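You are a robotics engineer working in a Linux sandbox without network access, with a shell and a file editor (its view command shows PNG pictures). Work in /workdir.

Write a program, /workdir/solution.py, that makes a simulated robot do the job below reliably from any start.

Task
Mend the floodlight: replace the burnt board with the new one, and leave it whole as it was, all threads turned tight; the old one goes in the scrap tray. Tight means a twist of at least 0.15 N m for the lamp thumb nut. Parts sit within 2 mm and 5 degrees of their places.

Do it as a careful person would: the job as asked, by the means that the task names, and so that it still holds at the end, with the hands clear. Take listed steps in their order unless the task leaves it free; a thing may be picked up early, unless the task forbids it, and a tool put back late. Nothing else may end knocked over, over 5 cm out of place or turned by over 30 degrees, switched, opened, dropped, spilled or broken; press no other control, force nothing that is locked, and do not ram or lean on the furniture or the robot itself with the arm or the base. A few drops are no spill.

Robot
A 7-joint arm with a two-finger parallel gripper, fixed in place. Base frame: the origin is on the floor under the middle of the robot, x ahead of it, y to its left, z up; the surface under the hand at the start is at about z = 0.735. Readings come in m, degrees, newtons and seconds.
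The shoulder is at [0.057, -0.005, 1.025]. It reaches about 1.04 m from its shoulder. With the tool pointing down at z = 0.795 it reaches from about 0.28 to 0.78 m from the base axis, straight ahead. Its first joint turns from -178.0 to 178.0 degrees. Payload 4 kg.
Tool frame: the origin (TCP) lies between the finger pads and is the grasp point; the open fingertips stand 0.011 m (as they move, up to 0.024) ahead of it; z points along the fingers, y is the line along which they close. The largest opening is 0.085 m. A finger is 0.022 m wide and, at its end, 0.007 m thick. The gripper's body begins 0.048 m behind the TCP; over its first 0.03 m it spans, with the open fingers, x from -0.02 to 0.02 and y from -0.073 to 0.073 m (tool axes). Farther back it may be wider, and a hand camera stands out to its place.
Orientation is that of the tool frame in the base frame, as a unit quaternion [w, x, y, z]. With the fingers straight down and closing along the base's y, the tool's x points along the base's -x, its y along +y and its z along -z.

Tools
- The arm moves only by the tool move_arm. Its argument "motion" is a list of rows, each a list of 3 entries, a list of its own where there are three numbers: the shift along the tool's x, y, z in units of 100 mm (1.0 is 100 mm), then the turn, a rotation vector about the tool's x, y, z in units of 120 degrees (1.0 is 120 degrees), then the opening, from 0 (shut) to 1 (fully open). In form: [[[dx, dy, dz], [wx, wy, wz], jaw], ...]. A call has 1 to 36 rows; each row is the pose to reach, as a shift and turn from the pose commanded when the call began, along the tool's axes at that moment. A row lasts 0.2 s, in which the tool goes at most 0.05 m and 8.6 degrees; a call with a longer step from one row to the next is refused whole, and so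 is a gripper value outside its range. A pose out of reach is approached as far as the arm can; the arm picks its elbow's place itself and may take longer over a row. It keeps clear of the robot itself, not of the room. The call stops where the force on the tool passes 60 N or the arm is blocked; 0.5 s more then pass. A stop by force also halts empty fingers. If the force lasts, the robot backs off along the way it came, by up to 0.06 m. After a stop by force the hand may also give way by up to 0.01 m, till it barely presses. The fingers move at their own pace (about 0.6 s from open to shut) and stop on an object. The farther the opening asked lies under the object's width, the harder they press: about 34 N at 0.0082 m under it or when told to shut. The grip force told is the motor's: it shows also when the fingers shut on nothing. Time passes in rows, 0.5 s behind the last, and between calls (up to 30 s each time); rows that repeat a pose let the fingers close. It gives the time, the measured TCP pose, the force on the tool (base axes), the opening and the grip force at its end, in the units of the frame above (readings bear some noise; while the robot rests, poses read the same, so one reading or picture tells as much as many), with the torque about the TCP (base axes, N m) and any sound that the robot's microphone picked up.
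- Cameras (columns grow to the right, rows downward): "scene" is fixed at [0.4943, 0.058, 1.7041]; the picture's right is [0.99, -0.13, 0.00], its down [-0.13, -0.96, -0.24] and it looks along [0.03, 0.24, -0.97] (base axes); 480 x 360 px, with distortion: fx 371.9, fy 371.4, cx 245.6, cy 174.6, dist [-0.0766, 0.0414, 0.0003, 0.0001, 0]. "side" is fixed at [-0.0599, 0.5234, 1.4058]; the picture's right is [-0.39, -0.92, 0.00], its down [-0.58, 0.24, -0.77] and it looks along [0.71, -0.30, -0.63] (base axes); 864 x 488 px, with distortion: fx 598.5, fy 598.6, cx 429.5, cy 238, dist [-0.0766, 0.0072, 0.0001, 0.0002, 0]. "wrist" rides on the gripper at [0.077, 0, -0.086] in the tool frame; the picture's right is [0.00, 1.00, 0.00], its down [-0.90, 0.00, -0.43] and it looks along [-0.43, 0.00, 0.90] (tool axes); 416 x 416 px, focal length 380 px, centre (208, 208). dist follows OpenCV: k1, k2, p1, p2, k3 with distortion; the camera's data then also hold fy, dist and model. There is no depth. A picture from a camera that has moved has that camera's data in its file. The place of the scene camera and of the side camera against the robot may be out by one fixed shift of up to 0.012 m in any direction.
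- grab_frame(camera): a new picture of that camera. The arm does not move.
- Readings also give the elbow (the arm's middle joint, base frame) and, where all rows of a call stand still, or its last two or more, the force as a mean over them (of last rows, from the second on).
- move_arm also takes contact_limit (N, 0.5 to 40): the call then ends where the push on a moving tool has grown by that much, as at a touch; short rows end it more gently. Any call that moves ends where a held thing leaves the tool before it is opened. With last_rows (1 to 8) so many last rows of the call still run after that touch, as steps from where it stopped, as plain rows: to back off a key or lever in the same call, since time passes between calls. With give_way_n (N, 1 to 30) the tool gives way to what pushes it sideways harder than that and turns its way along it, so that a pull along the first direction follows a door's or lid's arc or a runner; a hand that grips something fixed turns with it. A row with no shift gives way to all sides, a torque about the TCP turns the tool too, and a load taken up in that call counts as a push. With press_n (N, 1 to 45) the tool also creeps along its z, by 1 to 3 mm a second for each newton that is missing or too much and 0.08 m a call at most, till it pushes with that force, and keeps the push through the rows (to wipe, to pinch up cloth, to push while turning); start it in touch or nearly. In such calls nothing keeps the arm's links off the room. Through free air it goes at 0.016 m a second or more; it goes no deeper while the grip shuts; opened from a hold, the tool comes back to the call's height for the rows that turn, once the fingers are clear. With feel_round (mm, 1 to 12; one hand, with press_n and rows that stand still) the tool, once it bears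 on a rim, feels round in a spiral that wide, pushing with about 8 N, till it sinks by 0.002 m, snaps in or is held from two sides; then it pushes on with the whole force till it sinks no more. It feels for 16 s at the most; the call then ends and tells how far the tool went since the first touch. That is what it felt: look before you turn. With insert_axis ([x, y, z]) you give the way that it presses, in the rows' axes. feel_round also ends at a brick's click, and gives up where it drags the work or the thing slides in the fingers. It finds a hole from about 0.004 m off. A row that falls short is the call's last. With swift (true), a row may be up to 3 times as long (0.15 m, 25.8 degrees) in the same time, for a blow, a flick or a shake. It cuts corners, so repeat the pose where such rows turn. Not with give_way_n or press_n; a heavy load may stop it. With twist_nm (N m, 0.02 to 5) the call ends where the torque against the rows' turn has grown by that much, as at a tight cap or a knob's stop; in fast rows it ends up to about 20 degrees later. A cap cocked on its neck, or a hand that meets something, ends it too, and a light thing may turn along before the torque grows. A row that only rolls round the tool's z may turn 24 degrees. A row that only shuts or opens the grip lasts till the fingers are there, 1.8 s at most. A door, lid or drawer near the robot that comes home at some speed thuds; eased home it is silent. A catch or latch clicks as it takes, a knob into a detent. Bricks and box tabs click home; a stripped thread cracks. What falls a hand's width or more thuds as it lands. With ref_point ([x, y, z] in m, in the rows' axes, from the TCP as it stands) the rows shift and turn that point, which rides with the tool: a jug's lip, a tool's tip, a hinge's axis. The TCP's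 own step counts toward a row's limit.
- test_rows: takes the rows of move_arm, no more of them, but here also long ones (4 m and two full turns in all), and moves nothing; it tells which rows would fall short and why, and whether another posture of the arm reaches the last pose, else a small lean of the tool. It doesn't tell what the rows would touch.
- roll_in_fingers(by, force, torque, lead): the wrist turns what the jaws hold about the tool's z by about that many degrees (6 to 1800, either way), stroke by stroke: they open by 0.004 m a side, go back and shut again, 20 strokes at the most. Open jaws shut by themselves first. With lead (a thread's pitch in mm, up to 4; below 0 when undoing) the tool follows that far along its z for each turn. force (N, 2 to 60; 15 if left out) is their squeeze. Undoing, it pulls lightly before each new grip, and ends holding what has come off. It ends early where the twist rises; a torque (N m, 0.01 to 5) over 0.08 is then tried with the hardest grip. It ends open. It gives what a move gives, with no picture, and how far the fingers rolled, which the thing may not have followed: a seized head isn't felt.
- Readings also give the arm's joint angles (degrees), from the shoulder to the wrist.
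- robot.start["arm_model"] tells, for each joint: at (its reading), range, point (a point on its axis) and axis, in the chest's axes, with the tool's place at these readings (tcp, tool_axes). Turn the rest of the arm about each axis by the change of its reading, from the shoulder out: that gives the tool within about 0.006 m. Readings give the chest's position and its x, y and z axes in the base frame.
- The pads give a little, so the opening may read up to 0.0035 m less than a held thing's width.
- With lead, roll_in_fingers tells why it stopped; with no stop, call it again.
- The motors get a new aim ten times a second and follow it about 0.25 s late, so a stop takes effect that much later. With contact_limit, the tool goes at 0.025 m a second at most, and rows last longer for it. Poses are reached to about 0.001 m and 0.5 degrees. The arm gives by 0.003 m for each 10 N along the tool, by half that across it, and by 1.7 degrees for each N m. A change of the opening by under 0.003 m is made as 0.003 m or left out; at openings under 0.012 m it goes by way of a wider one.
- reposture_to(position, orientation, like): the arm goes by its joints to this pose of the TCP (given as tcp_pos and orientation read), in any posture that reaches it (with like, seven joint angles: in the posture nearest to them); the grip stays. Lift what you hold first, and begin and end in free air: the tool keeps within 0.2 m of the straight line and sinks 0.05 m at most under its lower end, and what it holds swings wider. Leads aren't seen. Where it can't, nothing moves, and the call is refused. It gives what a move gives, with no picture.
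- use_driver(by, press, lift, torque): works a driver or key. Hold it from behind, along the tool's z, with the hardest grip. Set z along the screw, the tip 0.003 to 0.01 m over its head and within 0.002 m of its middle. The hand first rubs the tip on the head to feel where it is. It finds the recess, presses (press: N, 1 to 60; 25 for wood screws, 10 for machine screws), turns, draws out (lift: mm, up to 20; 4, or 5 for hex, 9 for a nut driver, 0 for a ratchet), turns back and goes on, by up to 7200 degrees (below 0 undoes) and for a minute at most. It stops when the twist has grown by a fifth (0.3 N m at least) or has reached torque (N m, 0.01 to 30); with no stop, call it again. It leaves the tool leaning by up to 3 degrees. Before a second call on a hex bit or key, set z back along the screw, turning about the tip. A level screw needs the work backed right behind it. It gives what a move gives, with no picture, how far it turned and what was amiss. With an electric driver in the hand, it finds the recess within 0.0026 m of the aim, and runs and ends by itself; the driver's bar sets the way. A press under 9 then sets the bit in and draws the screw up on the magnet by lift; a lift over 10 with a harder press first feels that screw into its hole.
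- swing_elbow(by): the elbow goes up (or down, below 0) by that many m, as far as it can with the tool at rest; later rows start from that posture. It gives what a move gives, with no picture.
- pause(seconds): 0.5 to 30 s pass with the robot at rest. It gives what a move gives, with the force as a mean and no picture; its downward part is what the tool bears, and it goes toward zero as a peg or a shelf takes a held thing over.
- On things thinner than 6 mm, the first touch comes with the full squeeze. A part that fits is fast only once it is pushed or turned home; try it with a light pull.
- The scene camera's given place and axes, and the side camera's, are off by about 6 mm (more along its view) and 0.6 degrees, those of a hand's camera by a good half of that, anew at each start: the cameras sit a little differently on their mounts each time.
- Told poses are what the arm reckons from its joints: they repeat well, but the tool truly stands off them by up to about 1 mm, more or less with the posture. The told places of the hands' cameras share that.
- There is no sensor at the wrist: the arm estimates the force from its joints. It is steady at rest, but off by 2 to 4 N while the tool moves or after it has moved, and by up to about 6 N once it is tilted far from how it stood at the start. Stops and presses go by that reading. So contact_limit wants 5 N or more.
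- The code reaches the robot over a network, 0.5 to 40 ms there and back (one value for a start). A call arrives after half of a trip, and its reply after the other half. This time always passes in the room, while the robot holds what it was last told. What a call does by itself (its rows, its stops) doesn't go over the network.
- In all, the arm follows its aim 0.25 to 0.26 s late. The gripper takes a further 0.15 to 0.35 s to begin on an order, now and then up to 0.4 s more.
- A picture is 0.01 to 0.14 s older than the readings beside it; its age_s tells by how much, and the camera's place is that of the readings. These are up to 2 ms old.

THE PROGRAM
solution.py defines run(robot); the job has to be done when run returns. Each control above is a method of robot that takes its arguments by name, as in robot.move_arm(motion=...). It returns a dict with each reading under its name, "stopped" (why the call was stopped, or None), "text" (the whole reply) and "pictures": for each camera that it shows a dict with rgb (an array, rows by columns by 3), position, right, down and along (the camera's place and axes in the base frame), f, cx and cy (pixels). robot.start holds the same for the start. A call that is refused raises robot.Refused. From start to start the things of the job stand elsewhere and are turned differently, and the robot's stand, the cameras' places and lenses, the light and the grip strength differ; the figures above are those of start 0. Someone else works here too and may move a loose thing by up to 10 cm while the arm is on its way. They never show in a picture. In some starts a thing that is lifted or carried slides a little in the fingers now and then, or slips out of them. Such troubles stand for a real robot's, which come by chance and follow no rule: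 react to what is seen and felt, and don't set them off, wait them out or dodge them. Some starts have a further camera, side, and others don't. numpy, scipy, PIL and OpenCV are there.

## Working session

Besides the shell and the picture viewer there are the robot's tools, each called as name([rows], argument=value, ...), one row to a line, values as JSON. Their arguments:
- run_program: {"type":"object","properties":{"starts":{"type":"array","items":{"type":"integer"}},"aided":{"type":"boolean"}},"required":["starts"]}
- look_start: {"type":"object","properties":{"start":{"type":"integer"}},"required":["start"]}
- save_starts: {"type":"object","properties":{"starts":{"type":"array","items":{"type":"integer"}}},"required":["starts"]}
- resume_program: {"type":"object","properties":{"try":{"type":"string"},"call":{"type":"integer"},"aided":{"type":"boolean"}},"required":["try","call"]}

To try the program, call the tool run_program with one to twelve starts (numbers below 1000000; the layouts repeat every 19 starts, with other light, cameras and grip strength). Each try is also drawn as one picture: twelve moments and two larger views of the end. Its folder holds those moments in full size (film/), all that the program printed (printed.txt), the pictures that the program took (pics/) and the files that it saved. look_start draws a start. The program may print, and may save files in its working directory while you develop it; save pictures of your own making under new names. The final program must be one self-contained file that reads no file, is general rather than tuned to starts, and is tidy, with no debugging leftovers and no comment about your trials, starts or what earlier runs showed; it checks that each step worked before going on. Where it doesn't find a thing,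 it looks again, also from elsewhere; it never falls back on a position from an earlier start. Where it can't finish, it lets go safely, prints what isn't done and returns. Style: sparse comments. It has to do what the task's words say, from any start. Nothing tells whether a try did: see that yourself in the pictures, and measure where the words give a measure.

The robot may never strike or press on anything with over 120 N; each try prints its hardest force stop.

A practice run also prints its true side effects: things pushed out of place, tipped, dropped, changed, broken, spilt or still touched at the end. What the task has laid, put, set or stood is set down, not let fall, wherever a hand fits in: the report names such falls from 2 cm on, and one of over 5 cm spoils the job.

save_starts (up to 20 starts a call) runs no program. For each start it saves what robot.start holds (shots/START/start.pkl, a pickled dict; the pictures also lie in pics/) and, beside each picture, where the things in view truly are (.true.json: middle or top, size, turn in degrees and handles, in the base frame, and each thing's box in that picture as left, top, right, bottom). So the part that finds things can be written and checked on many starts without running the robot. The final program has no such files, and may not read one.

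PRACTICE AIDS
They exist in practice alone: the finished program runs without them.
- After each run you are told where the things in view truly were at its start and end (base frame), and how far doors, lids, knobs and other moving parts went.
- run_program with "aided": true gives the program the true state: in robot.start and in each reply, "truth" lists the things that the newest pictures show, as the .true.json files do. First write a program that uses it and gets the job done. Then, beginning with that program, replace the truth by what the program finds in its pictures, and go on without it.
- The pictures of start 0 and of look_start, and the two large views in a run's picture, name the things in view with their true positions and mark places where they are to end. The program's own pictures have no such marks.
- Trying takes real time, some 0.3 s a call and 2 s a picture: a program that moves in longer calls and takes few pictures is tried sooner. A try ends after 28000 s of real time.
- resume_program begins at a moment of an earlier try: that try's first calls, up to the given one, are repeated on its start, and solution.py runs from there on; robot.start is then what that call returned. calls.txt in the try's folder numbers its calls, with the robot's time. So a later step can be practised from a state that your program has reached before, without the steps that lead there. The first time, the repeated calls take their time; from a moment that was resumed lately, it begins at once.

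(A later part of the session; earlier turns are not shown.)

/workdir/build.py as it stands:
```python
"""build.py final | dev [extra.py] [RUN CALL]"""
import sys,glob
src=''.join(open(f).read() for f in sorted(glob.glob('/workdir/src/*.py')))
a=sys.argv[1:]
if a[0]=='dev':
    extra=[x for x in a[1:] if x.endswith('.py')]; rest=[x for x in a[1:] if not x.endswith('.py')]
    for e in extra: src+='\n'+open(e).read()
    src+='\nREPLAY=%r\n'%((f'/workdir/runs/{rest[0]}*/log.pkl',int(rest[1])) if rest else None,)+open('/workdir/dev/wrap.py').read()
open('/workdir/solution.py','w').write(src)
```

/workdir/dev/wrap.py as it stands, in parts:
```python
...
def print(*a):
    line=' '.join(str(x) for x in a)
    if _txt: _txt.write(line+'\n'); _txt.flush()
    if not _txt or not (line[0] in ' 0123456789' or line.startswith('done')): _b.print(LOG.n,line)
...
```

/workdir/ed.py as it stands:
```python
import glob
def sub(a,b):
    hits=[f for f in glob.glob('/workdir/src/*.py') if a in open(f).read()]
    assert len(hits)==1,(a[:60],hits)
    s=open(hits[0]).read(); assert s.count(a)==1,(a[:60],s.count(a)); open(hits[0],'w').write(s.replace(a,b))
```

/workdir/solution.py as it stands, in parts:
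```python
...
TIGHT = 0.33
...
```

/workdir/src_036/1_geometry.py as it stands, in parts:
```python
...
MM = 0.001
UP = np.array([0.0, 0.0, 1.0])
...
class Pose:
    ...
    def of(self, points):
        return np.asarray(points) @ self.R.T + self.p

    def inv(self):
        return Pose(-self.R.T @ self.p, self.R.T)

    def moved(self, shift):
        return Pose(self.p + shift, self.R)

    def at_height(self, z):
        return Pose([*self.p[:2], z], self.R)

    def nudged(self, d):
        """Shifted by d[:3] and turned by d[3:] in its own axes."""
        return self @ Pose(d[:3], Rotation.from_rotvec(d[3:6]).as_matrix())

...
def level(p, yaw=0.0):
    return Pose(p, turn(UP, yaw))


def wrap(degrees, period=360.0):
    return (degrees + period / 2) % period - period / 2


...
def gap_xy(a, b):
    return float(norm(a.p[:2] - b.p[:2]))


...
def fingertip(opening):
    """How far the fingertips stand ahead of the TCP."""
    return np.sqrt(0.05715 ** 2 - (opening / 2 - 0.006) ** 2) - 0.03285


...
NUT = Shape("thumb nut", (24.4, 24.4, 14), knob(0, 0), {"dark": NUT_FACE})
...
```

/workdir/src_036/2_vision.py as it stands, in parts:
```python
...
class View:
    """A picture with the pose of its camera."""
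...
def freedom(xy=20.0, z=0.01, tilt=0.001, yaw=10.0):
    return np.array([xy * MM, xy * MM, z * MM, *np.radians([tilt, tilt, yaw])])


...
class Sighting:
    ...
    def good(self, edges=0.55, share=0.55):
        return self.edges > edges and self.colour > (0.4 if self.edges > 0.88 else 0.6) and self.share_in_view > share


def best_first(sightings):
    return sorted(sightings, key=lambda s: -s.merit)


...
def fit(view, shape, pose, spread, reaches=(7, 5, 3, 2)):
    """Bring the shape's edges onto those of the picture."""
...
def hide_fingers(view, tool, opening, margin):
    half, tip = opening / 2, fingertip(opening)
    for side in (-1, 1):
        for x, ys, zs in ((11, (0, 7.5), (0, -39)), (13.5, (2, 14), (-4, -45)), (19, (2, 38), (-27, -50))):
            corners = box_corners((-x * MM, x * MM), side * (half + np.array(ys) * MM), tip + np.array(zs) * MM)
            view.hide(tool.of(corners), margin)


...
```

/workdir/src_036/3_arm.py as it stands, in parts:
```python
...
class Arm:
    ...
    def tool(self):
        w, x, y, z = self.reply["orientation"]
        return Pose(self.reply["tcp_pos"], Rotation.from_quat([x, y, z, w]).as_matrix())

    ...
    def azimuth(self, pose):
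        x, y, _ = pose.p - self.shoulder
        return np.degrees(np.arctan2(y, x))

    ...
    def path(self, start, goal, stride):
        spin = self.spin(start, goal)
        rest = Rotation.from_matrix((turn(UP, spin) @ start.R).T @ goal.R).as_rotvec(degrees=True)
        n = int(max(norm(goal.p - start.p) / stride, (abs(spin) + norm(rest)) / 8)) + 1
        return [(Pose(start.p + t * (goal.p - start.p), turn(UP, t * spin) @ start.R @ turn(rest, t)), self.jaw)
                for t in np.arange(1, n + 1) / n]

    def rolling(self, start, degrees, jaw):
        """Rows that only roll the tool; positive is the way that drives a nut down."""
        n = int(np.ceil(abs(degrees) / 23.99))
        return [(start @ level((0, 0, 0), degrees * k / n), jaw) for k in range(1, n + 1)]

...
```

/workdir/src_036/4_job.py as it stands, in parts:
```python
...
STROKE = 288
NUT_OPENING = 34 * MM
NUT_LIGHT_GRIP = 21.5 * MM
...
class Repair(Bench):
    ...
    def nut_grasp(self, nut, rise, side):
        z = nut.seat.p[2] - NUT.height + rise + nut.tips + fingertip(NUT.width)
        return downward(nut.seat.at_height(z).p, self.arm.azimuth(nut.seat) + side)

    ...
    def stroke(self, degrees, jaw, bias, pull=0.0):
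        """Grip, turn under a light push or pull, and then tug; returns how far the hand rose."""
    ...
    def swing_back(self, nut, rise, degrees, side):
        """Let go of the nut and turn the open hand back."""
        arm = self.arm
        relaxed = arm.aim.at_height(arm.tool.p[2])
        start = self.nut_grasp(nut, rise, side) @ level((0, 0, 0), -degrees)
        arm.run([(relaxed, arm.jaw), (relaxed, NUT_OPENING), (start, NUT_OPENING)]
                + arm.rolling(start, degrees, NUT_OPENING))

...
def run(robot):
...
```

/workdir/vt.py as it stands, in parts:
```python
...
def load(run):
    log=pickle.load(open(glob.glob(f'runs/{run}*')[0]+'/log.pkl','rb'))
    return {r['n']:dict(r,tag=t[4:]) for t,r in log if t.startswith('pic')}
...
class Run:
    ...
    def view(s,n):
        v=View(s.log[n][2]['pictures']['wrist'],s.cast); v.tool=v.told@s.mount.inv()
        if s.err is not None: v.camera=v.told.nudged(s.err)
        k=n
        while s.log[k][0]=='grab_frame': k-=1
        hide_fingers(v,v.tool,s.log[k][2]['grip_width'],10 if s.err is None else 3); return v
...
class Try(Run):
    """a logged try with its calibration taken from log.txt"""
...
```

View /workdir/v/m.png

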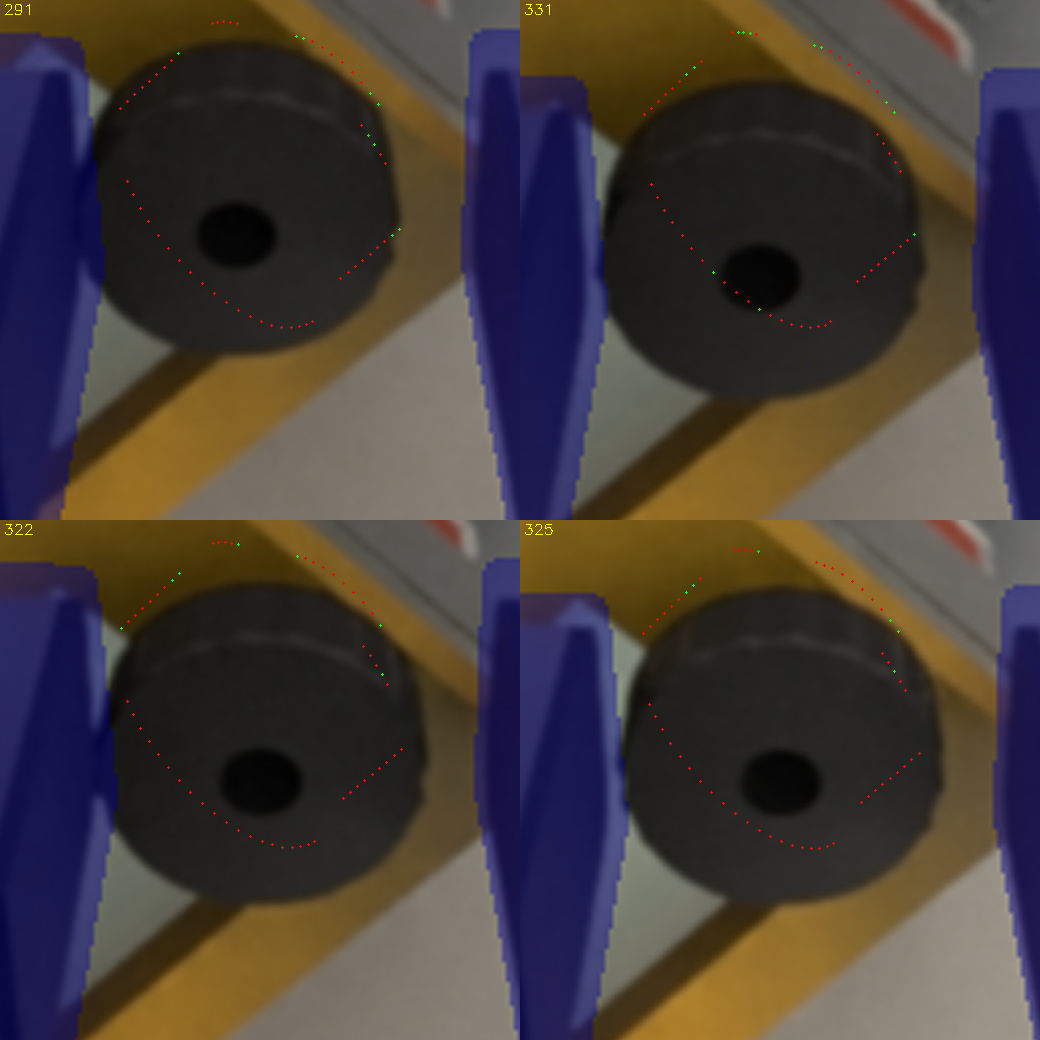

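```bash
cd /workdir; awk 'NR>=315 && NR<=415 {printf "%s:%s:%s ", $1,$2,substr($4,1,5)}' runs/036_start129/calls.txt; echo; cat runs/036_start129/pics/$(ls runs/036_start129/pics | grep json | tail -1); cat > t44.py <<'EOF'
from vt import *
from multiprocessing import Pool
import os
cv2.setNumThreads(1)
def old(view,seat,guess):
    seen = max((fit(view, NUT, seat.moved(UP * (guess + dz * MM)), freedom(xy=0.15, z=5)) for dz in (0, -3, 3)), key=lambda s: s.merit)
    c=fit(view, NUT, seen.pose, freedom(xy=1, z=2, tilt=1), (4, 3, 2))
    return (seen.pose.p[2]-seat.p[2])/MM,c.edges,c.share_in_view
def new(view,seat,guess,sx):
    start=level(seat.p + UP*guess, view.tool.yaw)
    spread=freedom(z=5,yaw=0.001); spread[:2]=sx*MM,2*MM
    c = max((fit(view, NUT, start@Pose([0,y*MM,z*MM]), spread) for y in (0,-2,2) for z in (0, -3, 3)), key=lambda s: s.merit)
    d=start.inv().of(c.pose.p)/MM
    return (c.pose.p[2]-seat.p[2])/MM,c.edges,c.share_in_view,d[0],d[1]
def job(name):
    out=[]
    try: T=Try(name)
    except Exception as e: return out
    for n in T.pics:
        if 'nut_rise' not in T.log[n][3]: continue
        v=T.view(n)
        seat=min((T.lamp.nudged([x,0,NUT.height,0,0,0]) for x in (0.05,-0.05)),key=lambda s:gap_xy(s,v.tool))
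        guess=0 if 'unscrew' in T.log[n][3] else max(0,v.tool.p[2]-(seat.p[2]-NUT.height+2*MM+fingertip(NUT.width)))
        k=n+1; last=T.log[n-1][0]=='roll_in_fingers'
        out.append((name,n,'unscrew' in T.log[n][3],last,guess/MM,*old(v,seat,guess),*new(v,seat,guess,0.15),*new(v,seat,guess,0.5),*new(v,seat,guess,1.5)))
    return out
if __name__=='__main__':
    names=[os.path.basename(os.path.dirname(f)) for f in sorted(glob.glob('runs/*/log.txt')) if os.path.basename(os.path.dirname(f))[:3]>='017']
    with Pool(min(6,os.cpu_count())) as p: R=[r for o in p.map(job,names,1) for r in o]
    pickle.dump(R,open('rise.pkl','wb'))
    A=np.array([r[2:] for r in R],float); print(A.shape)
    un,last=A[:,0]>0,A[:,1]>0
    for nm,i in (('old',3),('new.15',6),('new.5',11),('new1.5',16)):
        print(nm,'e',np.percentile(A[:,i+1],[0,0.5,2,10,50]).round(2),'rise when seated: tight',np.percentile(A[last,i],[0,5,50,95,100]).round(1),'unscrew',np.percentile(A[un,i],[0,5,50,95,100]).round(1), 'vs guess',np.percentile((A[:,i]-A[:,2])[~un&~last],[0,1,50,99,100]).round(1))
        if i>3: print('    dx',np.percentile(A[:,i+3],[0,1,50,99,100]).round(1),'dy',np.percentile(A[:,i+4],[0,1,50,99,100]).round(1))
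    for k in np.argsort(A[:,12])[:6]: print(R[k][:2],A[k].round(2))
EOF
time python3 t44.py
```

```text
315:624.4:move_ 316:626.2:move_ 317:627.9:move_ 318:628.8:move_ 319:629.6:swing 320:632.3:move_ 321:632.4:grab_ 322:633.3:move_ 323:636.2:move_ 324:637.8:move_ 325:643.4:move_ 326:649.2:move_ 327:649.2:grab_ 328:654.8:move_ 329:660.6:move_ 330:660.7:grab_ 331:667.2:move_ 332:673.8:move_ 333:673.8:grab_ 334:679.6:move_ 335:685.3:move_ 336:685.4:grab_ 337:691.0:move_ 338:696.8:move_ 339:696.9:grab_ 340:702.6:move_ 341:708.4:move_ 342:708.5:grab_ 343:714.2:move_ 344:720.0:move_ 345:720.0:grab_ 346:725.9:move_ 347:731.5:move_ 348:731.5:grab_ 349:737.3:move_ 350:743.0:move_ 351:743.1:grab_ 352:745.5:move_ 353:746.4:move_ 354:747.3:move_ 355:747.3:grab_ 356:748.9:move_ 357:749.0:grab_ 358:751.0:move_ 359:752.7:move_ 360:753.5:swing 361:757.0:move_ 362:757.0:grab_ 363:759.6:move_ 364:765.6:move_ 365:771.1:move_ 366:777.1:move_ 367:783.0:move_ 368:789.1:move_ 369:795.0:move_ 370:801.1:move_ 371:807.1:move_ 372:813.2:move_ 373:819.1:move_ 374:825.4:move_ 375:831.4:move_ 376:837.4:move_ 377:843.3:move_ 378:849.3:move_ 379:850.2:move_ 380:852.5:swing 381:854.4:move_ 382:856.3:move_ 383:858.1:move_ 384:858.9:swing 385:861.8:move_ 386:861.8:grab_ 387:862.8:move_ 388:865.5:move_ 389:871.1:move_ 390:877.0:move_ 391:877.0:grab_ 392:882.6:move_ 393:888.5:move_ 394:888.5:grab_ 395:894.2:move_ 396:900.2:move_ 397:900.2:grab_ 398:906.0:move_ 399:912.4:move_ 400:912.4:grab_ 401:918.2:move_ 402:924.0:move_ 403:924.0:grab_ 404:929.6:move_ 405:935.5:move_ 406:935.5:grab_ 407:941.3:move_ 408:946.8:move_ 409:946.9:grab_ 410:952.5:move_ 411:958.3:move_ 412:958.3:grab_ 413:964.1:move_ 414:967.5:move_ 415:981.2:roll_ 
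{"position": [0.5996, 0.4484, 0.9561], "right": [0.6387, -0.7694, -0.0003], "down": [-0.6963, -0.5782, 0.4253], "along": [-0.3274, -0.2715, -0.9051], "f": 379.8, "cx": 208.0, "cy": 208.0, "age_s": 0.02}(838, 21)
old e [0.18 0.43 0.82 0.88 0.92] rise when seated: tight [-1.3 -0.7 -0.2  0.5  0.6] unscrew [-2.6 -1.5 -0.2  2.6  5.3] vs guess [-3.2 -2.1 -0.   5.3  6.3]
new.15 e [0.4  0.5  0.81 0.87 0.93] rise when seated: tight [-1.3 -0.7 -0.2  0.5  0.6] unscrew [-2.5 -1.4 -0.3  2.6  5.3] vs guess [-5.3 -1.9 -0.   5.3  6.3]
    dx [-0. -0. -0.  0.  0.] dy [-1.4 -0.7  0.   1.7  2.5]
new.5 e [0.38 0.5  0.83 0.88 0.94] rise when seated: tight [-1.2 -0.6 -0.2  0.4  0.5] unscrew [-2.  -1.  -0.2  2.8  5.4] vs guess [-5.2 -1.8 -0.1  5.3  6.1]
    dx [-0.3 -0.2 -0.   0.3  0.4] dy [-1.3 -0.7  0.   1.7  2.4]
new1.5 e [0.38 0.55 0.85 0.9  0.94] rise when seated: tight [-1.  -0.7 -0.2  0.3  0.6] unscrew [-1.  -0.7  0.1  3.1  5.9] vs guess [-2.7 -2.  -0.1  5.5  5.9]
    dx [-1.3 -0.8 -0.1  0.9  2.6] dy [-1.3 -0.7  0.   1.7  2.5]
('021_start61', 447) [0.   0.   0.   4.91 0.42 1.   4.8  0.4  1.   0.   0.11 4.82 0.38 1.   0.02 0.12 4.98 0.38 1.   0.14 0.11]
('021_start58', 567) [ 0.    0.    0.    1.8   0.49  1.    1.76  0.46  1.   -0.01 -0.13  1.67  0.47  1.   -0.08 -0.14  1.24  0.45  1.   -0.33 -0.06]
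('021_start58', 438) [ 0.    0.    0.    0.89  0.51  1.    1.06  0.49  1.   -0.   -0.19  1.    0.49  1.   -0.03 -0.19  0.94  0.49  1.   -0.1  -0.21]
('021_start58', 358) [ 0.    0.    0.    4.11  0.46  1.    4.3   0.5   1.   -0.   -0.34  4.21  0.5   1.   -0.05 -0.32  4.15  0.51  1.   -0.12 -0.38]
('021_start61', 492) [ 0.    0.    0.   -3.24  0.21  1.   -5.33  0.5   0.9   0.01  2.46 -5.21  0.5   0.9   0.13  2.44 -2.34  0.7   0.88  2.6   2.47]
('021_start58', 516) [ 0.    0.    0.    0.53  0.49  1.    0.7   0.5   1.   -0.01 -0.3   0.66  0.5   1.   -0.04 -0.29 -0.18  0.47  1.   -0.5  -0.03]
real	1m30.716s
user	2m48.386s
sys	0m7.899s
```

```bash
cd /workdir; cat > t45.py <<'EOF'
from t44 import *
import json
from PIL import Image
T=Try('037_start129')
for f in sorted(glob.glob('runs/036_start129/pics/*_wrist.json')):
    p=json.load(open(f)); p['rgb']=np.array(Image.open(f[:-4]+'png').convert('RGB'))
    v=View(p,T.cast); v.tool=v.told@T.mount.inv(); v.camera=v.told.nudged(T.err)
    seat=min((T.lamp.nudged([x,0,NUT.height,0,0,0]) for x in (0.05,-0.05)),key=lambda s:gap_xy(s,v.tool))
    if gap_xy(seat,v.tool)>0.004 or v.tool.p[2]>0.855: continue
    hide_fingers(v,v.tool,0.034,3)
    guess=max(0,v.tool.p[2]-(seat.p[2]-NUT.height+2*MM+fingertip(NUT.width)))
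    print(f[-14:-11],round(guess/MM,1),np.round(old(v,seat,guess),2),np.round(new(v,seat,guess,0.5),2),np.round(new(v,seat,guess,1.5),2))
EOF
python3 t45.py; grep -E "screw_on>stroke" runs/037_start129/log.txt | cut -c1-140
```

```text
372 4.6 [5.42 0.94 1.  ] [ 5.36  0.95  1.   -0.07  0.  ] [ 5.19  0.94  1.   -0.22 -0.  ]
376 5.0 [4.39 0.92 1.  ] [ 4.41  0.94  1.   -0.    0.15] [ 4.32  0.95  1.   -0.08  0.15]
379 3.9 [4.03 0.91 1.  ] [ 3.96  0.92  1.   -0.08 -0.12] [ 3.71  0.92  1.   -0.3  -0.1 ]
382 4.0 [3.18 0.92 1.  ] [ 3.11  0.95  1.   -0.08  0.17] [ 2.91  0.95  1.   -0.25  0.18]
386 3.3 [2.39 0.97 1.  ] [ 2.26  0.95  1.   -0.11 -0.2 ] [ 1.98  0.95  1.   -0.35 -0.2 ]
389 2.2 [1.59 0.95 1.  ] [ 1.5   0.97  1.   -0.08  0.19] [ 1.32  0.97  1.   -0.24  0.19]
392 1.4 [1.19 0.95 1.  ] [ 1.07  0.97  1.   -0.13  0.01] [ 0.71  0.97  1.   -0.45  0.  ]
396 1.2 [0.53 0.94 1.  ] [ 0.34  0.96  1.   -0.15  0.08] [-0.08  0.94  1.   -0.52  0.09]
399 0.3 [0.22 0.96 1.  ] [ 0.12  0.96  1.   -0.11  0.03] [-0.07  0.96  1.   -0.28  0.03]
442 6.0 [5.49 0.92 1.  ] [ 5.41  0.95  1.   -0.07 -0.2 ] [ 5.27  0.94  1.   -0.2  -0.21]
445 4.9 [4.97 0.96 1.  ] [ 4.87  0.94  1.   -0.1   0.14] [ 4.69  0.95  1.   -0.26  0.16]
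448 4.5 [4.   0.91 0.99] [ 3.94  0.92  1.   -0.07  0.07] [ 3.58  0.9   1.   -0.36  0.07]
452 4.0 [3.69 0.96 1.  ] [ 3.53  0.97  1.   -0.13 -0.03] [ 3.02  0.95  1.   -0.56  0.01]
455 3.1 [2.03 0.95 1.  ] [ 1.98  0.95  1.   -0.05 -0.22] [ 1.85  0.94  1.   -0.16 -0.22]
458 2.5 [1.67 0.97 1.  ] [ 1.55  0.97  1.   -0.11  0.17] [ 1.38  0.97  1.   -0.25  0.17]
461 1.3 [0.68 0.97 1.  ] [ 0.6   0.97  1.   -0.09 -0.01] [ 0.39  0.97  1.   -0.27 -0.01]
465 0.9 [-0.09  0.95  1.  ] [-0.16  0.95  1.   -0.09 -0.04] [-0.36  0.94  1.   -0.26 -0.04]
469 0.0 [-0.63  0.91  1.  ] [-0.56  0.91  1.    0.06 -0.19] [-0.41  0.91  1.    0.2  -0.18]
495 4.1 [4.74 0.96 1.  ] [ 4.69  0.96  1.   -0.03  0.44] [ 4.63  0.96  1.   -0.07  0.43]
498 4.2 [4.16 0.94 1.  ] [ 4.1   0.95  1.   -0.07  0.  ] [ 4.05  0.94  1.   -0.11 -0.01]
501 4.8 [3.18 0.91 1.  ] [ 3.14  0.91  1.   -0.02  0.37] [3.27 0.92 1.   0.08 0.35]
504 3.2 [2.71 0.92 1.  ] [ 2.62  0.92  1.   -0.08  0.26] [ 2.46  0.92  1.   -0.22  0.26]
508 2.2 [1.71 0.92 1.  ] [ 1.63  0.92  1.   -0.08  0.3 ] [ 1.63  0.94  1.   -0.08  0.32]
511 0.9 [1.37 0.92 1.  ] [ 1.27  0.95  1.   -0.09  0.09] [ 1.11  0.92  1.   -0.24  0.12]
514 1.0 [0.14 0.91 1.  ] [ 0.11  0.91  1.   -0.01  0.46] [ 0.08  0.91  1.   -0.03  0.46]
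518 0.0 [-0.04  0.92  1.  ] [-0.11  0.96  1.   -0.06 -0.23] [-0.14  0.95  1.   -0.08 -0.23]
295 screw_on>stroke t615.6 [470.4 469.8 845.1] F [0.8, 4.7, -3.2] w24.4/6 j 72 63 62 62 -53 80 -115  
298 screw_on>stroke t627.4 [470.4 469.7 844.6] F [0.0, 2.3, -0.8] w24.1/4 j 74 65 68 62 -58 84 -113  
301 screw_on>stroke t639.1 [470.2 469.7 843.8] F [0.5, 5.1, -2.7] w24.4/6 j 72 62 60 62 -52 80 -116  
304 screw_on>stroke t651.4 [470.3 469.3 843.3] F [-1.9, 3.2, -3.1] w23.7/5 j 72 63 62 62 -53 80 -115  
307 screw_on>stroke t663.0 [470.4 469.6 844.2] F [-0.6, 4.8, -2.7] w24.4/7 j 74 65 68 62 -59 84 -113  
310 screw_on>stroke t675.4 [470.  468.8 841.6] F [3.9, -0.8, -2.4] w24.1/6 j 72 63 60 62 -52 79 -116  
313 screw_on>stroke t687.0 [470.2 469.9 841.3] F [3.0, 2.0, -1.6] w24.4/7 j 73 64 63 62 -54 81 -115  
316 screw_on>stroke t698.2 [470.2 469.3 840.8] F [0.8, -1.4, -0.8] w24.4/7 j 73 64 64 62 -55 81 -114  
344 screw_on>stroke t764.9 [540.6 398.8 844.2] F [0.2, -0.1, -1.5] w24.1/5 j 63 64 64 62 -55 82 -114  
347 screw_on>stroke t776.4 [540.9 399.2 844.3] F [1.1, -0.6, -2.0] w24.4/7 j 63 63 62 61 -53 81 -115  
350 screw_on>stroke t787.6 [540.8 399.  843.5] F [0.1, -1.2, -1.5] w24.1/4 j 63 64 64 61 -55 82 -115  
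353 screw_on>stroke t799.2 [540.8 399.  842.5] F [0.9, 3.5, -0.6] w24.4/7 j 63 64 64 62 -55 81 -114  
356 screw_on>stroke t810.7 [541.  399.1 841.8] F [2.0, 2.3, -2.2] w24.1/4 j 64 64 64 62 -55 81 -114  
359 screw_on>stroke t822.2 [541.  398.9 841. ] F [0.4, -0.3, -2.1] w24.4/7 j 63 64 64 62 -55 81 -114  
362 screw_on>stroke t833.5 [541.1 399.3 840.6] F [-1.3, -0.1, -0.3] w24.4/8 j 62 62 57 61 -49 78 -117  
```

```bash
cd /workdir; python3 - <<'EOF'
from ed import sub
sub('''        seen = max((fit(view, NUT, nut.seat.moved(UP * (guess + dz * MM)), freedom(xy=0.15, z=5))
                    for dz in (0, -3, 3)), key=lambda s: s.merit)
        if not fit(view, NUT, seen.pose, freedom(xy=1, z=2, tilt=1), (4, 3, 2)).good(0.55, 0.4):
''','''        start = level(nut.seat.p + UP * guess, view.tool.yaw)
        seen = best_first(fit(view, NUT, start @ Pose([0, y * MM, z * MM]), freedom(xy=1.2, z=5))
                          for y in (0, -2, 2) for z in (0, -3, 3))[0]
        if not seen.good(0.55, 0.4) or gap_xy(seen.pose, nut.seat) > 3.2 * MM:
''')
sub('''        nut.pose = seen.pose
        return seen.pose.p[2] - nut.seat.p[2]
''','''        nut.pose = nut.seat.at_height(seen.pose.p[2])
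        return nut.pose.p[2] - nut.seat.p[2]
''')
sub('''    def swing_back(self, nut, rise, degrees, side):
        """Let go of the nut and turn the open hand back."""
        arm = self.arm
        relaxed = arm.aim.at_height(arm.tool.p[2])
        start = self.nut_grasp(nut, rise, side) @ level((0, 0, 0), -degrees)
        arm.run([(relaxed, arm.jaw), (relaxed, NUT_OPENING), (start, NUT_OPENING)]
                + arm.rolling(start, degrees, NUT_OPENING))
''','''    def swing_back(self, nut, rise, side):
        """Let go of the nut and turn the open hand back."""
        arm = self.arm
        relaxed, now = arm.aim.at_height(arm.tool.p[2]), wrap(arm.aim.yaw - arm.azimuth(nut.seat))
        start = self.nut_grasp(nut, rise, now)
        arm.run([(relaxed, arm.jaw), (relaxed, NUT_OPENING), (start, NUT_OPENING)]
                + arm.rolling(start, now - side, NUT_OPENING))
''')
sub("self.swing_back(nut, rise, STROKE, side)","self.swing_back(nut, rise, side)")
sub("self.swing_back(nut, rise, -STROKE, side)","self.swing_back(nut, rise, side)")
sub("self.swing_back(nut, max(0.0, rise), -STROKE / 2, 0)","self.swing_back(nut, max(0.0, rise), 0)")
sub('''            self.stroke(STROKE, NUT_LIGHT_GRIP, -0.5 * MM)
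''','''            with suppress(Mishap):  # the light grip is meant to slip once the nut is down
                self.stroke(STROKE, NUT_LIGHT_GRIP, -0.5 * MM)
''')
EOF
cat > t46.py <<'EOF'
from vt import *
from multiprocessing import Pool
import os
cv2.setNumThreads(1)
def job(name):
    out=[]
    try: T=Try(name)
    except Exception as e: return out
    for n in T.pics:
        if 'nut_rise' not in T.log[n][3]: continue
        view=T.view(n)
        seat=min((T.lamp.nudged([x,0,NUT.height,0,0,0]) for x in (0.05,-0.05)),key=lambda s:gap_xy(s,view.tool))
        guess=0 if 'unscrew' in T.log[n][3] else max(0,view.tool.p[2]-(seat.p[2]-NUT.height+2*MM+fingertip(NUT.width)))
        start = level(seat.p + UP * guess, view.tool.yaw)
        s = best_first(fit(view, NUT, start @ Pose([0, y * MM, z * MM]), freedom(xy=1.2, z=5)) for y in (0, -2, 2) for z in (0, -3, 3))[0]
        out.append((name,n,'unscrew' in T.log[n][3],T.log[n-1][0]=='roll_in_fingers',guess/MM,(s.pose.p[2]-seat.p[2])/MM,s.edges,s.colour,gap_xy(s.pose,seat)/MM))
    return out
if __name__=='__main__':
    names=[os.path.basename(os.path.dirname(f)) for f in sorted(glob.glob('runs/*/log.txt')) if os.path.basename(os.path.dirname(f))[:3]>='022']
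    with Pool(min(6,os.cpu_count())) as p: R=[r for o in p.map(job,names,1) for r in o]
    A=np.array([r[2:] for r in R],float); print(A.shape); un,last=A[:,0]>0,A[:,1]>0
    print('e',np.percentile(A[:,4],[0,.5,2,50]).round(2),'c',A[:,5].min(),'gap',np.percentile(A[:,6],[50,90,99,100]).round(1),'seated',np.percentile(A[last,3],[0,5,50,95,100]).round(1),'un',np.percentile(A[un,3],[0,5,50,90,100]).round(1))
    d=[R[k][5]-R[k+1][5] for k in range(len(R)-1) if R[k][0]==R[k+1][0] and R[k+1][1]-R[k][1]==3 and not R[k][2]]
    print('step',np.percentile(d,[0,1,5,50,95,100]).round(1))
    for k in np.argsort(A[:,4])[:3]: print(R[k][:2],A[k].round(2))
EOF
python3 t46.py; sed -n '/def screw_on/,/all in order/p' src/4_job.py
```

```text
(605, 7)
e [0.81 0.86 0.87 0.94] c 1.0 gap [0.4 0.7 1.8 2. ] seated [-0.9 -0.8 -0.2  0.3  0.6] un [-1.3 -0.8  0.1  0.7  5.2]
step [-0.3 -0.1  0.2  0.8  1.3  2.1]
('027_start126', 356) [0.   0.   3.17 3.71 0.81 1.   0.09]
('023_start110', 314) [ 0.    1.    0.95 -0.64  0.83  1.    0.24]
('023_start110', 357) [ 0.    1.    0.   -0.06  0.85  1.    0.69]
    def screw_on(self, nut):
        arm, side = self.arm, STROKE / 2
        if nut.shape is not NUT:
            self.turn_up(nut)
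            raise Mishap("the thumb nut had fallen over")
        rise = self.start_thread(nut)
        for count in range(14):
            self.swing_back(nut, rise, side)
            before, rise = rise, self.nut_rise(nut, rise)
            with suppress(Mishap):  # the light grip is meant to slip once the nut is down
                self.stroke(STROKE, NUT_LIGHT_GRIP, -0.5 * MM)
            if rise < 0.5 * MM or count and rise < 2.5 * MM and before - rise < -0.5 * MM:
                break
            rise -= PITCH * STROKE / 360
        self.swing_back(nut, max(0.0, rise), 0)
        for torque in [TIGHT] * 2 + [0.75 * TIGHT] * 4:
            if arm.tighten(400, torque):
                break
        else:
            raise Trouble("the thumb nut doesn't get tight")
        self.nut_rise(nut, 0.0)
        arm.go(self.nut_grasp(nut, 0, 0).at_height(self.table + TRAVEL), NUT_OPENING)
        nut.tight = True

    # ---- all in order
```

```bash
cd /workdir; python3 - <<'EOF'
from ed import sub
sub("[TIGHT] * 2 + [0.75 * TIGHT] * 4","[TIGHT] * 3 + [0.75 * TIGHT] * 3")
EOF
python3 build.py dev; python3 -m py_compile solution.py
```

```text
(no output)
```

run_program(starts=[134,135,136,137,138,139])

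```text
start 134: the program ran to its end; ended at 890 s after 360 calls; force stops 0; side effects: none; picture: runs/038_start134/film.png
truly, at the start (base frame, m): new board middle [0.524, 0.519, 0.749], turned -33.0 degrees; spacer plate middle [0.576, 0.293, 0.78], turned -45.0 degrees; reflector block middle [0.576, 0.293, 0.792], turned -45.0 degrees; cover pane middle [0.576, 0.293, 0.804], turned -45.0 degrees; front frame middle [0.576, 0.293, 0.811], turned -45.0 degrees; lamp thumb nut middle [0.541, 0.329, 0.822], turned -45.0 degrees; lamp thumb nut middle [0.612, 0.258, 0.822], turned -45.0 degrees; burnt board middle [0.576, 0.293, 0.775], turned -45.0 degrees; scrap tray top [0.643, 0.116, 0.739], turned -62.0 degrees; ribbed parts rest middle [0.467, 0.431, 0.741], turned -33.0 degrees; o-ring tin middle [0.308, 0.506, 0.744], turned -37.0 degrees; blue shipping box right front ear middle [0.194, 0.519, 0.736], turned to -0.0 degrees (shut 90.0, open 0.0); spare cell case middle [0.385, 0.583, 0.744], turned -49.0 degrees; blue shipping box right side middle [0.256, 0.58, 0.736], turned to 0.0 degrees (shut 90.0, open 0.0); scrap tray middle [0.643, 0.116, 0.747], turned -62.0 degrees
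truly, at the end (base frame, m): new board middle [0.576, 0.294, 0.775], turned -45.0 degrees; spacer plate middle [0.577, 0.293, 0.78], turned -45.0 degrees; reflector block middle [0.576, 0.294, 0.792], turned -45.0 degrees; cover pane middle [0.576, 0.294, 0.804], turned -45.0 degrees; front frame middle [0.577, 0.294, 0.811], turned -45.0 degrees; lamp thumb nut middle [0.541, 0.329, 0.822], turned 30.0 degrees; lamp thumb nut middle [0.612, 0.258, 0.822], turned 39.0 degrees; burnt board middle [0.639, 0.116, 0.741], turned -153.0 degrees; scrap tray top [0.642, 0.116, 0.739], turned -62.0 degrees; scrap tray middle [0.642, 0.116, 0.747], turned -62.0 degrees; ribbed parts rest middle [0.468, 0.431, 0.741], turned -33.0 degrees; leaflet middle [0.837, 0.48, 0.868], turned -53.0 degrees
truly, parts that move: blue shipping box right front ear turns from 90 (shut) to 0 (open) degrees: -0 at the start, -0 to -0 on the way, -0 at the end; blue shipping box right side turns from 90 (shut) to 0 (open) degrees: 0 at the start, 0 to 0 on the way, 0 at the end; blue shipping box right back ear turns from 90 (shut) to 0 (open) degrees: 0 at the start, 0 to 0 on the way, 0 at the end; blue shipping box right lid wing turns from 90 (shut) to 0 (open) degrees: 0 at the start, 0 to 0 on the way, 0 at the end
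358 The floodlight is mended.

start 135: the program ran to its end; ended at 834 s after 377 calls; force stops 0; side effects: none; picture: runs/038_start135/film.png
truly, at the start (base frame, m): new board middle [0.396, 0.522, 0.749], turned -55.0 degrees; spacer plate middle [0.4, 0.329, 0.78], turned -45.0 degrees; reflector block middle [0.4, 0.329, 0.792], turned -45.0 degrees; cover pane middle [0.4, 0.329, 0.804], turned -45.0 degrees; front frame middle [0.4, 0.329, 0.811], turned -45.0 degrees; lamp thumb nut middle [0.364, 0.364, 0.822], turned -45.0 degrees; lamp thumb nut middle [0.435, 0.293, 0.822], turned -45.0 degrees; burnt board middle [0.4, 0.329, 0.775], turned -45.0 degrees; scrap tray top [0.585, 0.237, 0.739], turned -25.0 degrees; scrap tray middle [0.585, 0.237, 0.747], turned -25.0 degrees
truly, at the end (base frame, m): new board middle [0.4, 0.329, 0.775], turned -45.0 degrees; spacer plate middle [0.4, 0.329, 0.78], turned -45.0 degrees; reflector block middle [0.4, 0.329, 0.792], turned -45.0 degrees; cover pane middle [0.399, 0.328, 0.804], turned -45.0 degrees; front frame middle [0.4, 0.328, 0.811], turned -45.0 degrees; lamp thumb nut middle [0.364, 0.364, 0.822], turned 40.0 degrees; lamp thumb nut middle [0.435, 0.293, 0.822], turned 58.0 degrees; burnt board middle [0.584, 0.237, 0.741], turned -116.0 degrees; scrap tray top [0.585, 0.237, 0.739], turned -25.0 degrees; scrap tray middle [0.585, 0.237, 0.747], turned -25.0 degrees; ribbed parts rest middle [0.31, 0.462, 0.741], turned -55.0 degrees; leaflet middle [0.676, 0.526, 0.868], turned -45.0 degrees
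truly, parts that move: blue shipping box right side turns from 90 (shut) to 0 (open) degrees: 0 at the start, 0 to 0 on the way, 0 at the end; blue shipping box right back ear turns from 90 (shut) to 0 (open) degrees: 0 at the start, 0 to 0 on the way, 0 at the end; blue shipping box right front ear turns from 90 (shut) to 0 (open) degrees: -0 at the start, -0 to -0 on the way, -0 at the end; blue shipping box right lid wing turns from 90 (shut) to 0 (open) degrees: 0 at the start, 0 to 0 on the way, 0 at the end
133 Looking again: the reflector block slipped out of the fingers.
375 The floodlight is mended.

start 136: the program ran to its end; ended at 850 s after 376 calls; force stops 0; side effects: none; picture: runs/038_start136/film.png
truly, at the start (base frame, m): new board middle [0.453, 0.476, 0.749], turned -54.0 degrees; spacer plate middle [0.541, 0.329, 0.78], turned -45.0 degrees; reflector block middle [0.541, 0.329, 0.792], turned -45.0 degrees; cover pane middle [0.541, 0.329, 0.804], turned -45.0 degrees; front frame middle [0.541, 0.329, 0.811], turned -45.0 degrees; lamp thumb nut middle [0.506, 0.364, 0.822], turned -45.0 degrees; lamp thumb nut middle [0.576, 0.293, 0.822], turned -45.0 degrees; burnt board middle [0.541, 0.329, 0.775], turned -45.0 degrees; scrap tray top [0.668, 0.216, 0.739], turned -24.0 degrees; scrap tray middle [0.668, 0.216, 0.747], turned -24.0 degrees
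truly, at the end (base frame, m): new board middle [0.541, 0.329, 0.775], turned -45.0 degrees; spacer plate middle [0.541, 0.329, 0.78], turned -45.0 degrees; reflector block middle [0.542, 0.329, 0.792], turned -45.0 degrees; cover pane middle [0.541, 0.329, 0.804], turned -45.0 degrees; front frame middle [0.542, 0.329, 0.811], turned -45.0 degrees; lamp thumb nut middle [0.506, 0.364, 0.822], turned 58.0 degrees; lamp thumb nut middle [0.576, 0.293, 0.822], turned 43.0 degrees; burnt board middle [0.669, 0.217, 0.741], turned -114.0 degrees; scrap tray top [0.669, 0.216, 0.739], turned -24.0 degrees; scrap tray middle [0.669, 0.216, 0.747], turned -24.0 degrees; leaflet middle [0.806, 0.454, 0.868], turned -42.0 degrees; ribbed parts rest middle [0.368, 0.415, 0.741], turned -54.0 degrees
truly, parts that move: blue shipping box right side turns from 90 (shut) to 0 (open) degrees: 0 at the start, 0 to 0 on the way, 0 at the end; blue shipping box right back ear turns from 90 (shut) to 0 (open) degrees: 0 at the start, 0 to 0 on the way, 0 at the end; blue shipping box right lid wing turns from 90 (shut) to 0 (open) degrees: 0 at the start, 0 to 0 on the way, 0 at the end; blue shipping box right front ear turns from 90 (shut) to 0 (open) degrees: -0 at the start, -0 to -0 on the way, -0 at the end; blue shipping box inner wall turns from 90 (shut) to 0 (open) degrees: -0 at the start, -0 to -0 on the way, -0 at the end
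374 The floodlight is mended.

start 137: the program ran to its end; ended at 855 s after 377 calls; force stops 0; side effects: none; picture: runs/038_start137/film.png
truly, at the start (base frame, m): new board middle [0.47, 0.595, 0.749], turned -55.0 degrees; spacer plate middle [0.47, 0.4, 0.78], turned -45.0 degrees; reflector block middle [0.47, 0.4, 0.792], turned -45.0 degrees; cover pane middle [0.47, 0.4, 0.804], turned -45.0 degrees; front frame middle [0.47, 0.4, 0.811], turned -45.0 degrees; lamp thumb nut middle [0.435, 0.435, 0.822], turned -45.0 degrees; lamp thumb nut middle [0.506, 0.364, 0.822], turned -45.0 degrees; burnt board middle [0.47, 0.4, 0.775], turned -45.0 degrees; scrap tray top [0.667, 0.364, 0.739], turned -61.0 degrees; o-ring tin middle [0.202, 0.612, 0.744], turned -37.0 degrees; ribbed parts rest middle [0.385, 0.534, 0.741], turned -55.0 degrees; blue shipping box right front ear middle [0.088, 0.625, 0.736], turned to -0.0 degrees (shut 90.0, open 0.0); spare cell case middle [0.279, 0.689, 0.744], turned -49.0 degrees; blue shipping box right side middle [0.15, 0.686, 0.736], turned to 0.0 degrees (shut 90.0, open 0.0)
truly, at the end (base frame, m): new board middle [0.471, 0.399, 0.775], turned -45.0 degrees; spacer plate middle [0.471, 0.399, 0.78], turned -45.0 degrees; reflector block middle [0.471, 0.4, 0.792], turned -45.0 degrees; cover pane middle [0.47, 0.399, 0.804], turned -45.0 degrees; front frame middle [0.471, 0.399, 0.811], turned -45.0 degrees; lamp thumb nut middle [0.435, 0.435, 0.822], turned 47.0 degrees; lamp thumb nut middle [0.506, 0.364, 0.822], turned 48.0 degrees; burnt board middle [0.666, 0.363, 0.741], turned -151.0 degrees; scrap tray top [0.667, 0.364, 0.739], turned -61.0 degrees; scrap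 tray middle [0.667, 0.364, 0.747], turned -61.0 degrees; ribbed parts rest middle [0.385, 0.534, 0.741], turned -55.0 degrees; leaflet middle [0.746, 0.605, 0.868], turned -44.0 degrees
truly, parts that move: blue shipping box right front ear turns from 90 (shut) to 0 (open) degrees: -0 at the start, -0 to -0 on the way, -0 at the end; blue shipping box right side turns from 90 (shut) to 0 (open) degrees: 0 at the start, 0 to 0 on the way, 0 at the end; blue shipping box right back ear turns from 90 (shut) to 0 (open) degrees: 0 at the start, 0 to 0 on the way, 0 at the end; blue shipping box right lid wing turns from 90 (shut) to 0 (open) degrees: 0 at the start, 0 to 0 on the way, 0 at the end
189 Looking again: the new board slipped out of the fingers.
375 The floodlight is mended.

start 138: the program ran to its end; ended at 851 s after 385 calls; force stops 0; side effects: none; picture: runs/038_start138/film.png
truly, at the start (base frame, m): new board middle [0.321, 0.552, 0.749], turned -65.0 degrees; spacer plate middle [0.4, 0.4, 0.78], turned -45.0 degrees; reflector block middle [0.4, 0.4, 0.792], turned -45.0 degrees; cover pane middle [0.4, 0.4, 0.804], turned -45.0 degrees; front frame middle [0.4, 0.4, 0.811], turned -45.0 degrees; lamp thumb nut middle [0.364, 0.435, 0.822], turned -45.0 degrees; lamp thumb nut middle [0.435, 0.364, 0.822], turned -45.0 degrees; burnt board middle [0.4, 0.4, 0.775], turned -45.0 degrees; scrap tray top [0.531, 0.214, 0.739], turned -62.0 degrees; ribbed parts rest middle [0.226, 0.507, 0.741], turned -65.0 degrees; o-ring tin middle [0.131, 0.612, 0.744], turned -37.0 degrees; spare cell case middle [0.209, 0.689, 0.744], turned -49.0 degrees; blue shipping box right front ear middle [0.017, 0.625, 0.736],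 turned to -0.0 degrees (shut 90.0, open 0.0); blue shipping box right side middle [0.079, 0.686, 0.736], turned to 0.0 degrees (shut 90.0, open 0.0); blue shipping box right back ear middle [0.139, 0.747, 0.736], turned to 0.0 degrees (shut 90.0, open 0.0)
truly, at the end (base frame, m): new board middle [0.4, 0.4, 0.775], turned -45.0 degrees; spacer plate middle [0.4, 0.4, 0.78], turned -45.0 degrees; reflector block middle [0.4, 0.4, 0.792], turned -45.0 degrees; cover pane middle [0.399, 0.4, 0.804], turned -45.0 degrees; front frame middle [0.4, 0.4, 0.811], turned -45.0 degrees; lamp thumb nut middle [0.364, 0.435, 0.822], turned 53.0 degrees; lamp thumb nut middle [0.435, 0.364, 0.822], turned -27.0 degrees; burnt board middle [0.529, 0.214, 0.741], turned -152.0 degrees; scrap tray top [0.531, 0.214, 0.739], turned -62.0 degrees; scrap tray middle [0.531, 0.214, 0.747], turned -62.0 degrees; ribbed parts rest middle [0.226, 0.507, 0.741], turned -65.0 degrees; leaflet middle [0.723, 0.527, 0.868], turned -54.0 degrees
truly, parts that move: blue shipping box right front ear turns from 90 (shut) to 0 (open) degrees: -0 at the start, -0 to -0 on the way, -0 at the end; blue shipping box right side turns from 90 (shut) to 0 (open) degrees: 0 at the start, 0 to 0 on the way, 0 at the end; blue shipping box right back ear turns from 90 (shut) to 0 (open) degrees: 0 at the start, 0 to 0 on the way, 0 at the end; blue shipping box right lid wing turns from 90 (shut) to 0 (open) degrees: 0 at the start, 0 to 0 on the way, 0 at the end
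383 The floodlight is mended.

start 139: the program ran to its end; ended at 856 s after 357 calls; force stops 0; side effects: none; picture: runs/038_start139/film.png
truly, at the start (base frame, m): new board middle [0.433, 0.581, 0.749], turned -62.0 degrees; spacer plate middle [0.435, 0.435, 0.78], turned -45.0 degrees; reflector block middle [0.435, 0.435, 0.792], turned -45.0 degrees; cover pane middle [0.435, 0.435, 0.804], turned -45.0 degrees; front frame middle [0.435, 0.435, 0.811], turned -45.0 degrees; lamp thumb nut middle [0.4, 0.47, 0.822], turned -45.0 degrees; lamp thumb nut middle [0.47, 0.4, 0.822], turned -45.0 degrees; burnt board middle [0.435, 0.435, 0.775], turned -45.0 degrees; scrap tray top [0.565, 0.373, 0.739], turned -23.0 degrees; o-ring tin middle [0.166, 0.647, 0.744], turned -37.0 degrees; blue shipping box right front ear middle [0.053, 0.66, 0.736], turned to -0.0 degrees (shut 90.0, open 0.0); ribbed parts rest middle [0.34, 0.532, 0.741], turned -62.0 degrees; blue shipping box right side middle [0.115, 0.722, 0.736], turned to 0.0 degrees (shut 90.0, open 0.0)
truly, at the end (base frame, m): new board middle [0.435, 0.435, 0.775], turned -45.0 degrees; spacer plate middle [0.435, 0.435, 0.78], turned -45.0 degrees; reflector block middle [0.435, 0.435, 0.792], turned -45.0 degrees; cover pane middle [0.435, 0.435, 0.804], turned -45.0 degrees; front frame middle [0.436, 0.435, 0.811], turned -45.0 degrees; lamp thumb nut middle [0.4, 0.47, 0.822], turned 31.0 degrees; lamp thumb nut middle [0.47, 0.4, 0.822], turned 53.0 degrees; burnt board middle [0.567, 0.373, 0.741], turned -112.0 degrees; scrap tray top [0.565, 0.373, 0.739], turned -23.0 degrees; scrap tray middle [0.565, 0.373, 0.747], turned -23.0 degrees; ribbed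 parts rest middle [0.34, 0.532, 0.741], turned -62.0 degrees; leaflet middle [0.693, 0.608, 0.868], turned -39.0 degrees
truly, parts that move: blue shipping box right front ear turns from 90 (shut) to 0 (open) degrees: -0 at the start, -0 to -0 on the way, -0 at the end; blue shipping box right side turns from 90 (shut) to 0 (open) degrees: 0 at the start, 0 to 0 on the way, 0 at the end; blue shipping box right back ear turns from 90 (shut) to 0 (open) degrees: 0 at the start, 0 to 0 on the way, 0 at the end; blue shipping box right lid wing turns from 90 (shut) to 0 (open) degrees: 0 at the start, 0 to 0 on the way, 0 at the end
355 The floodlight is mended.
```

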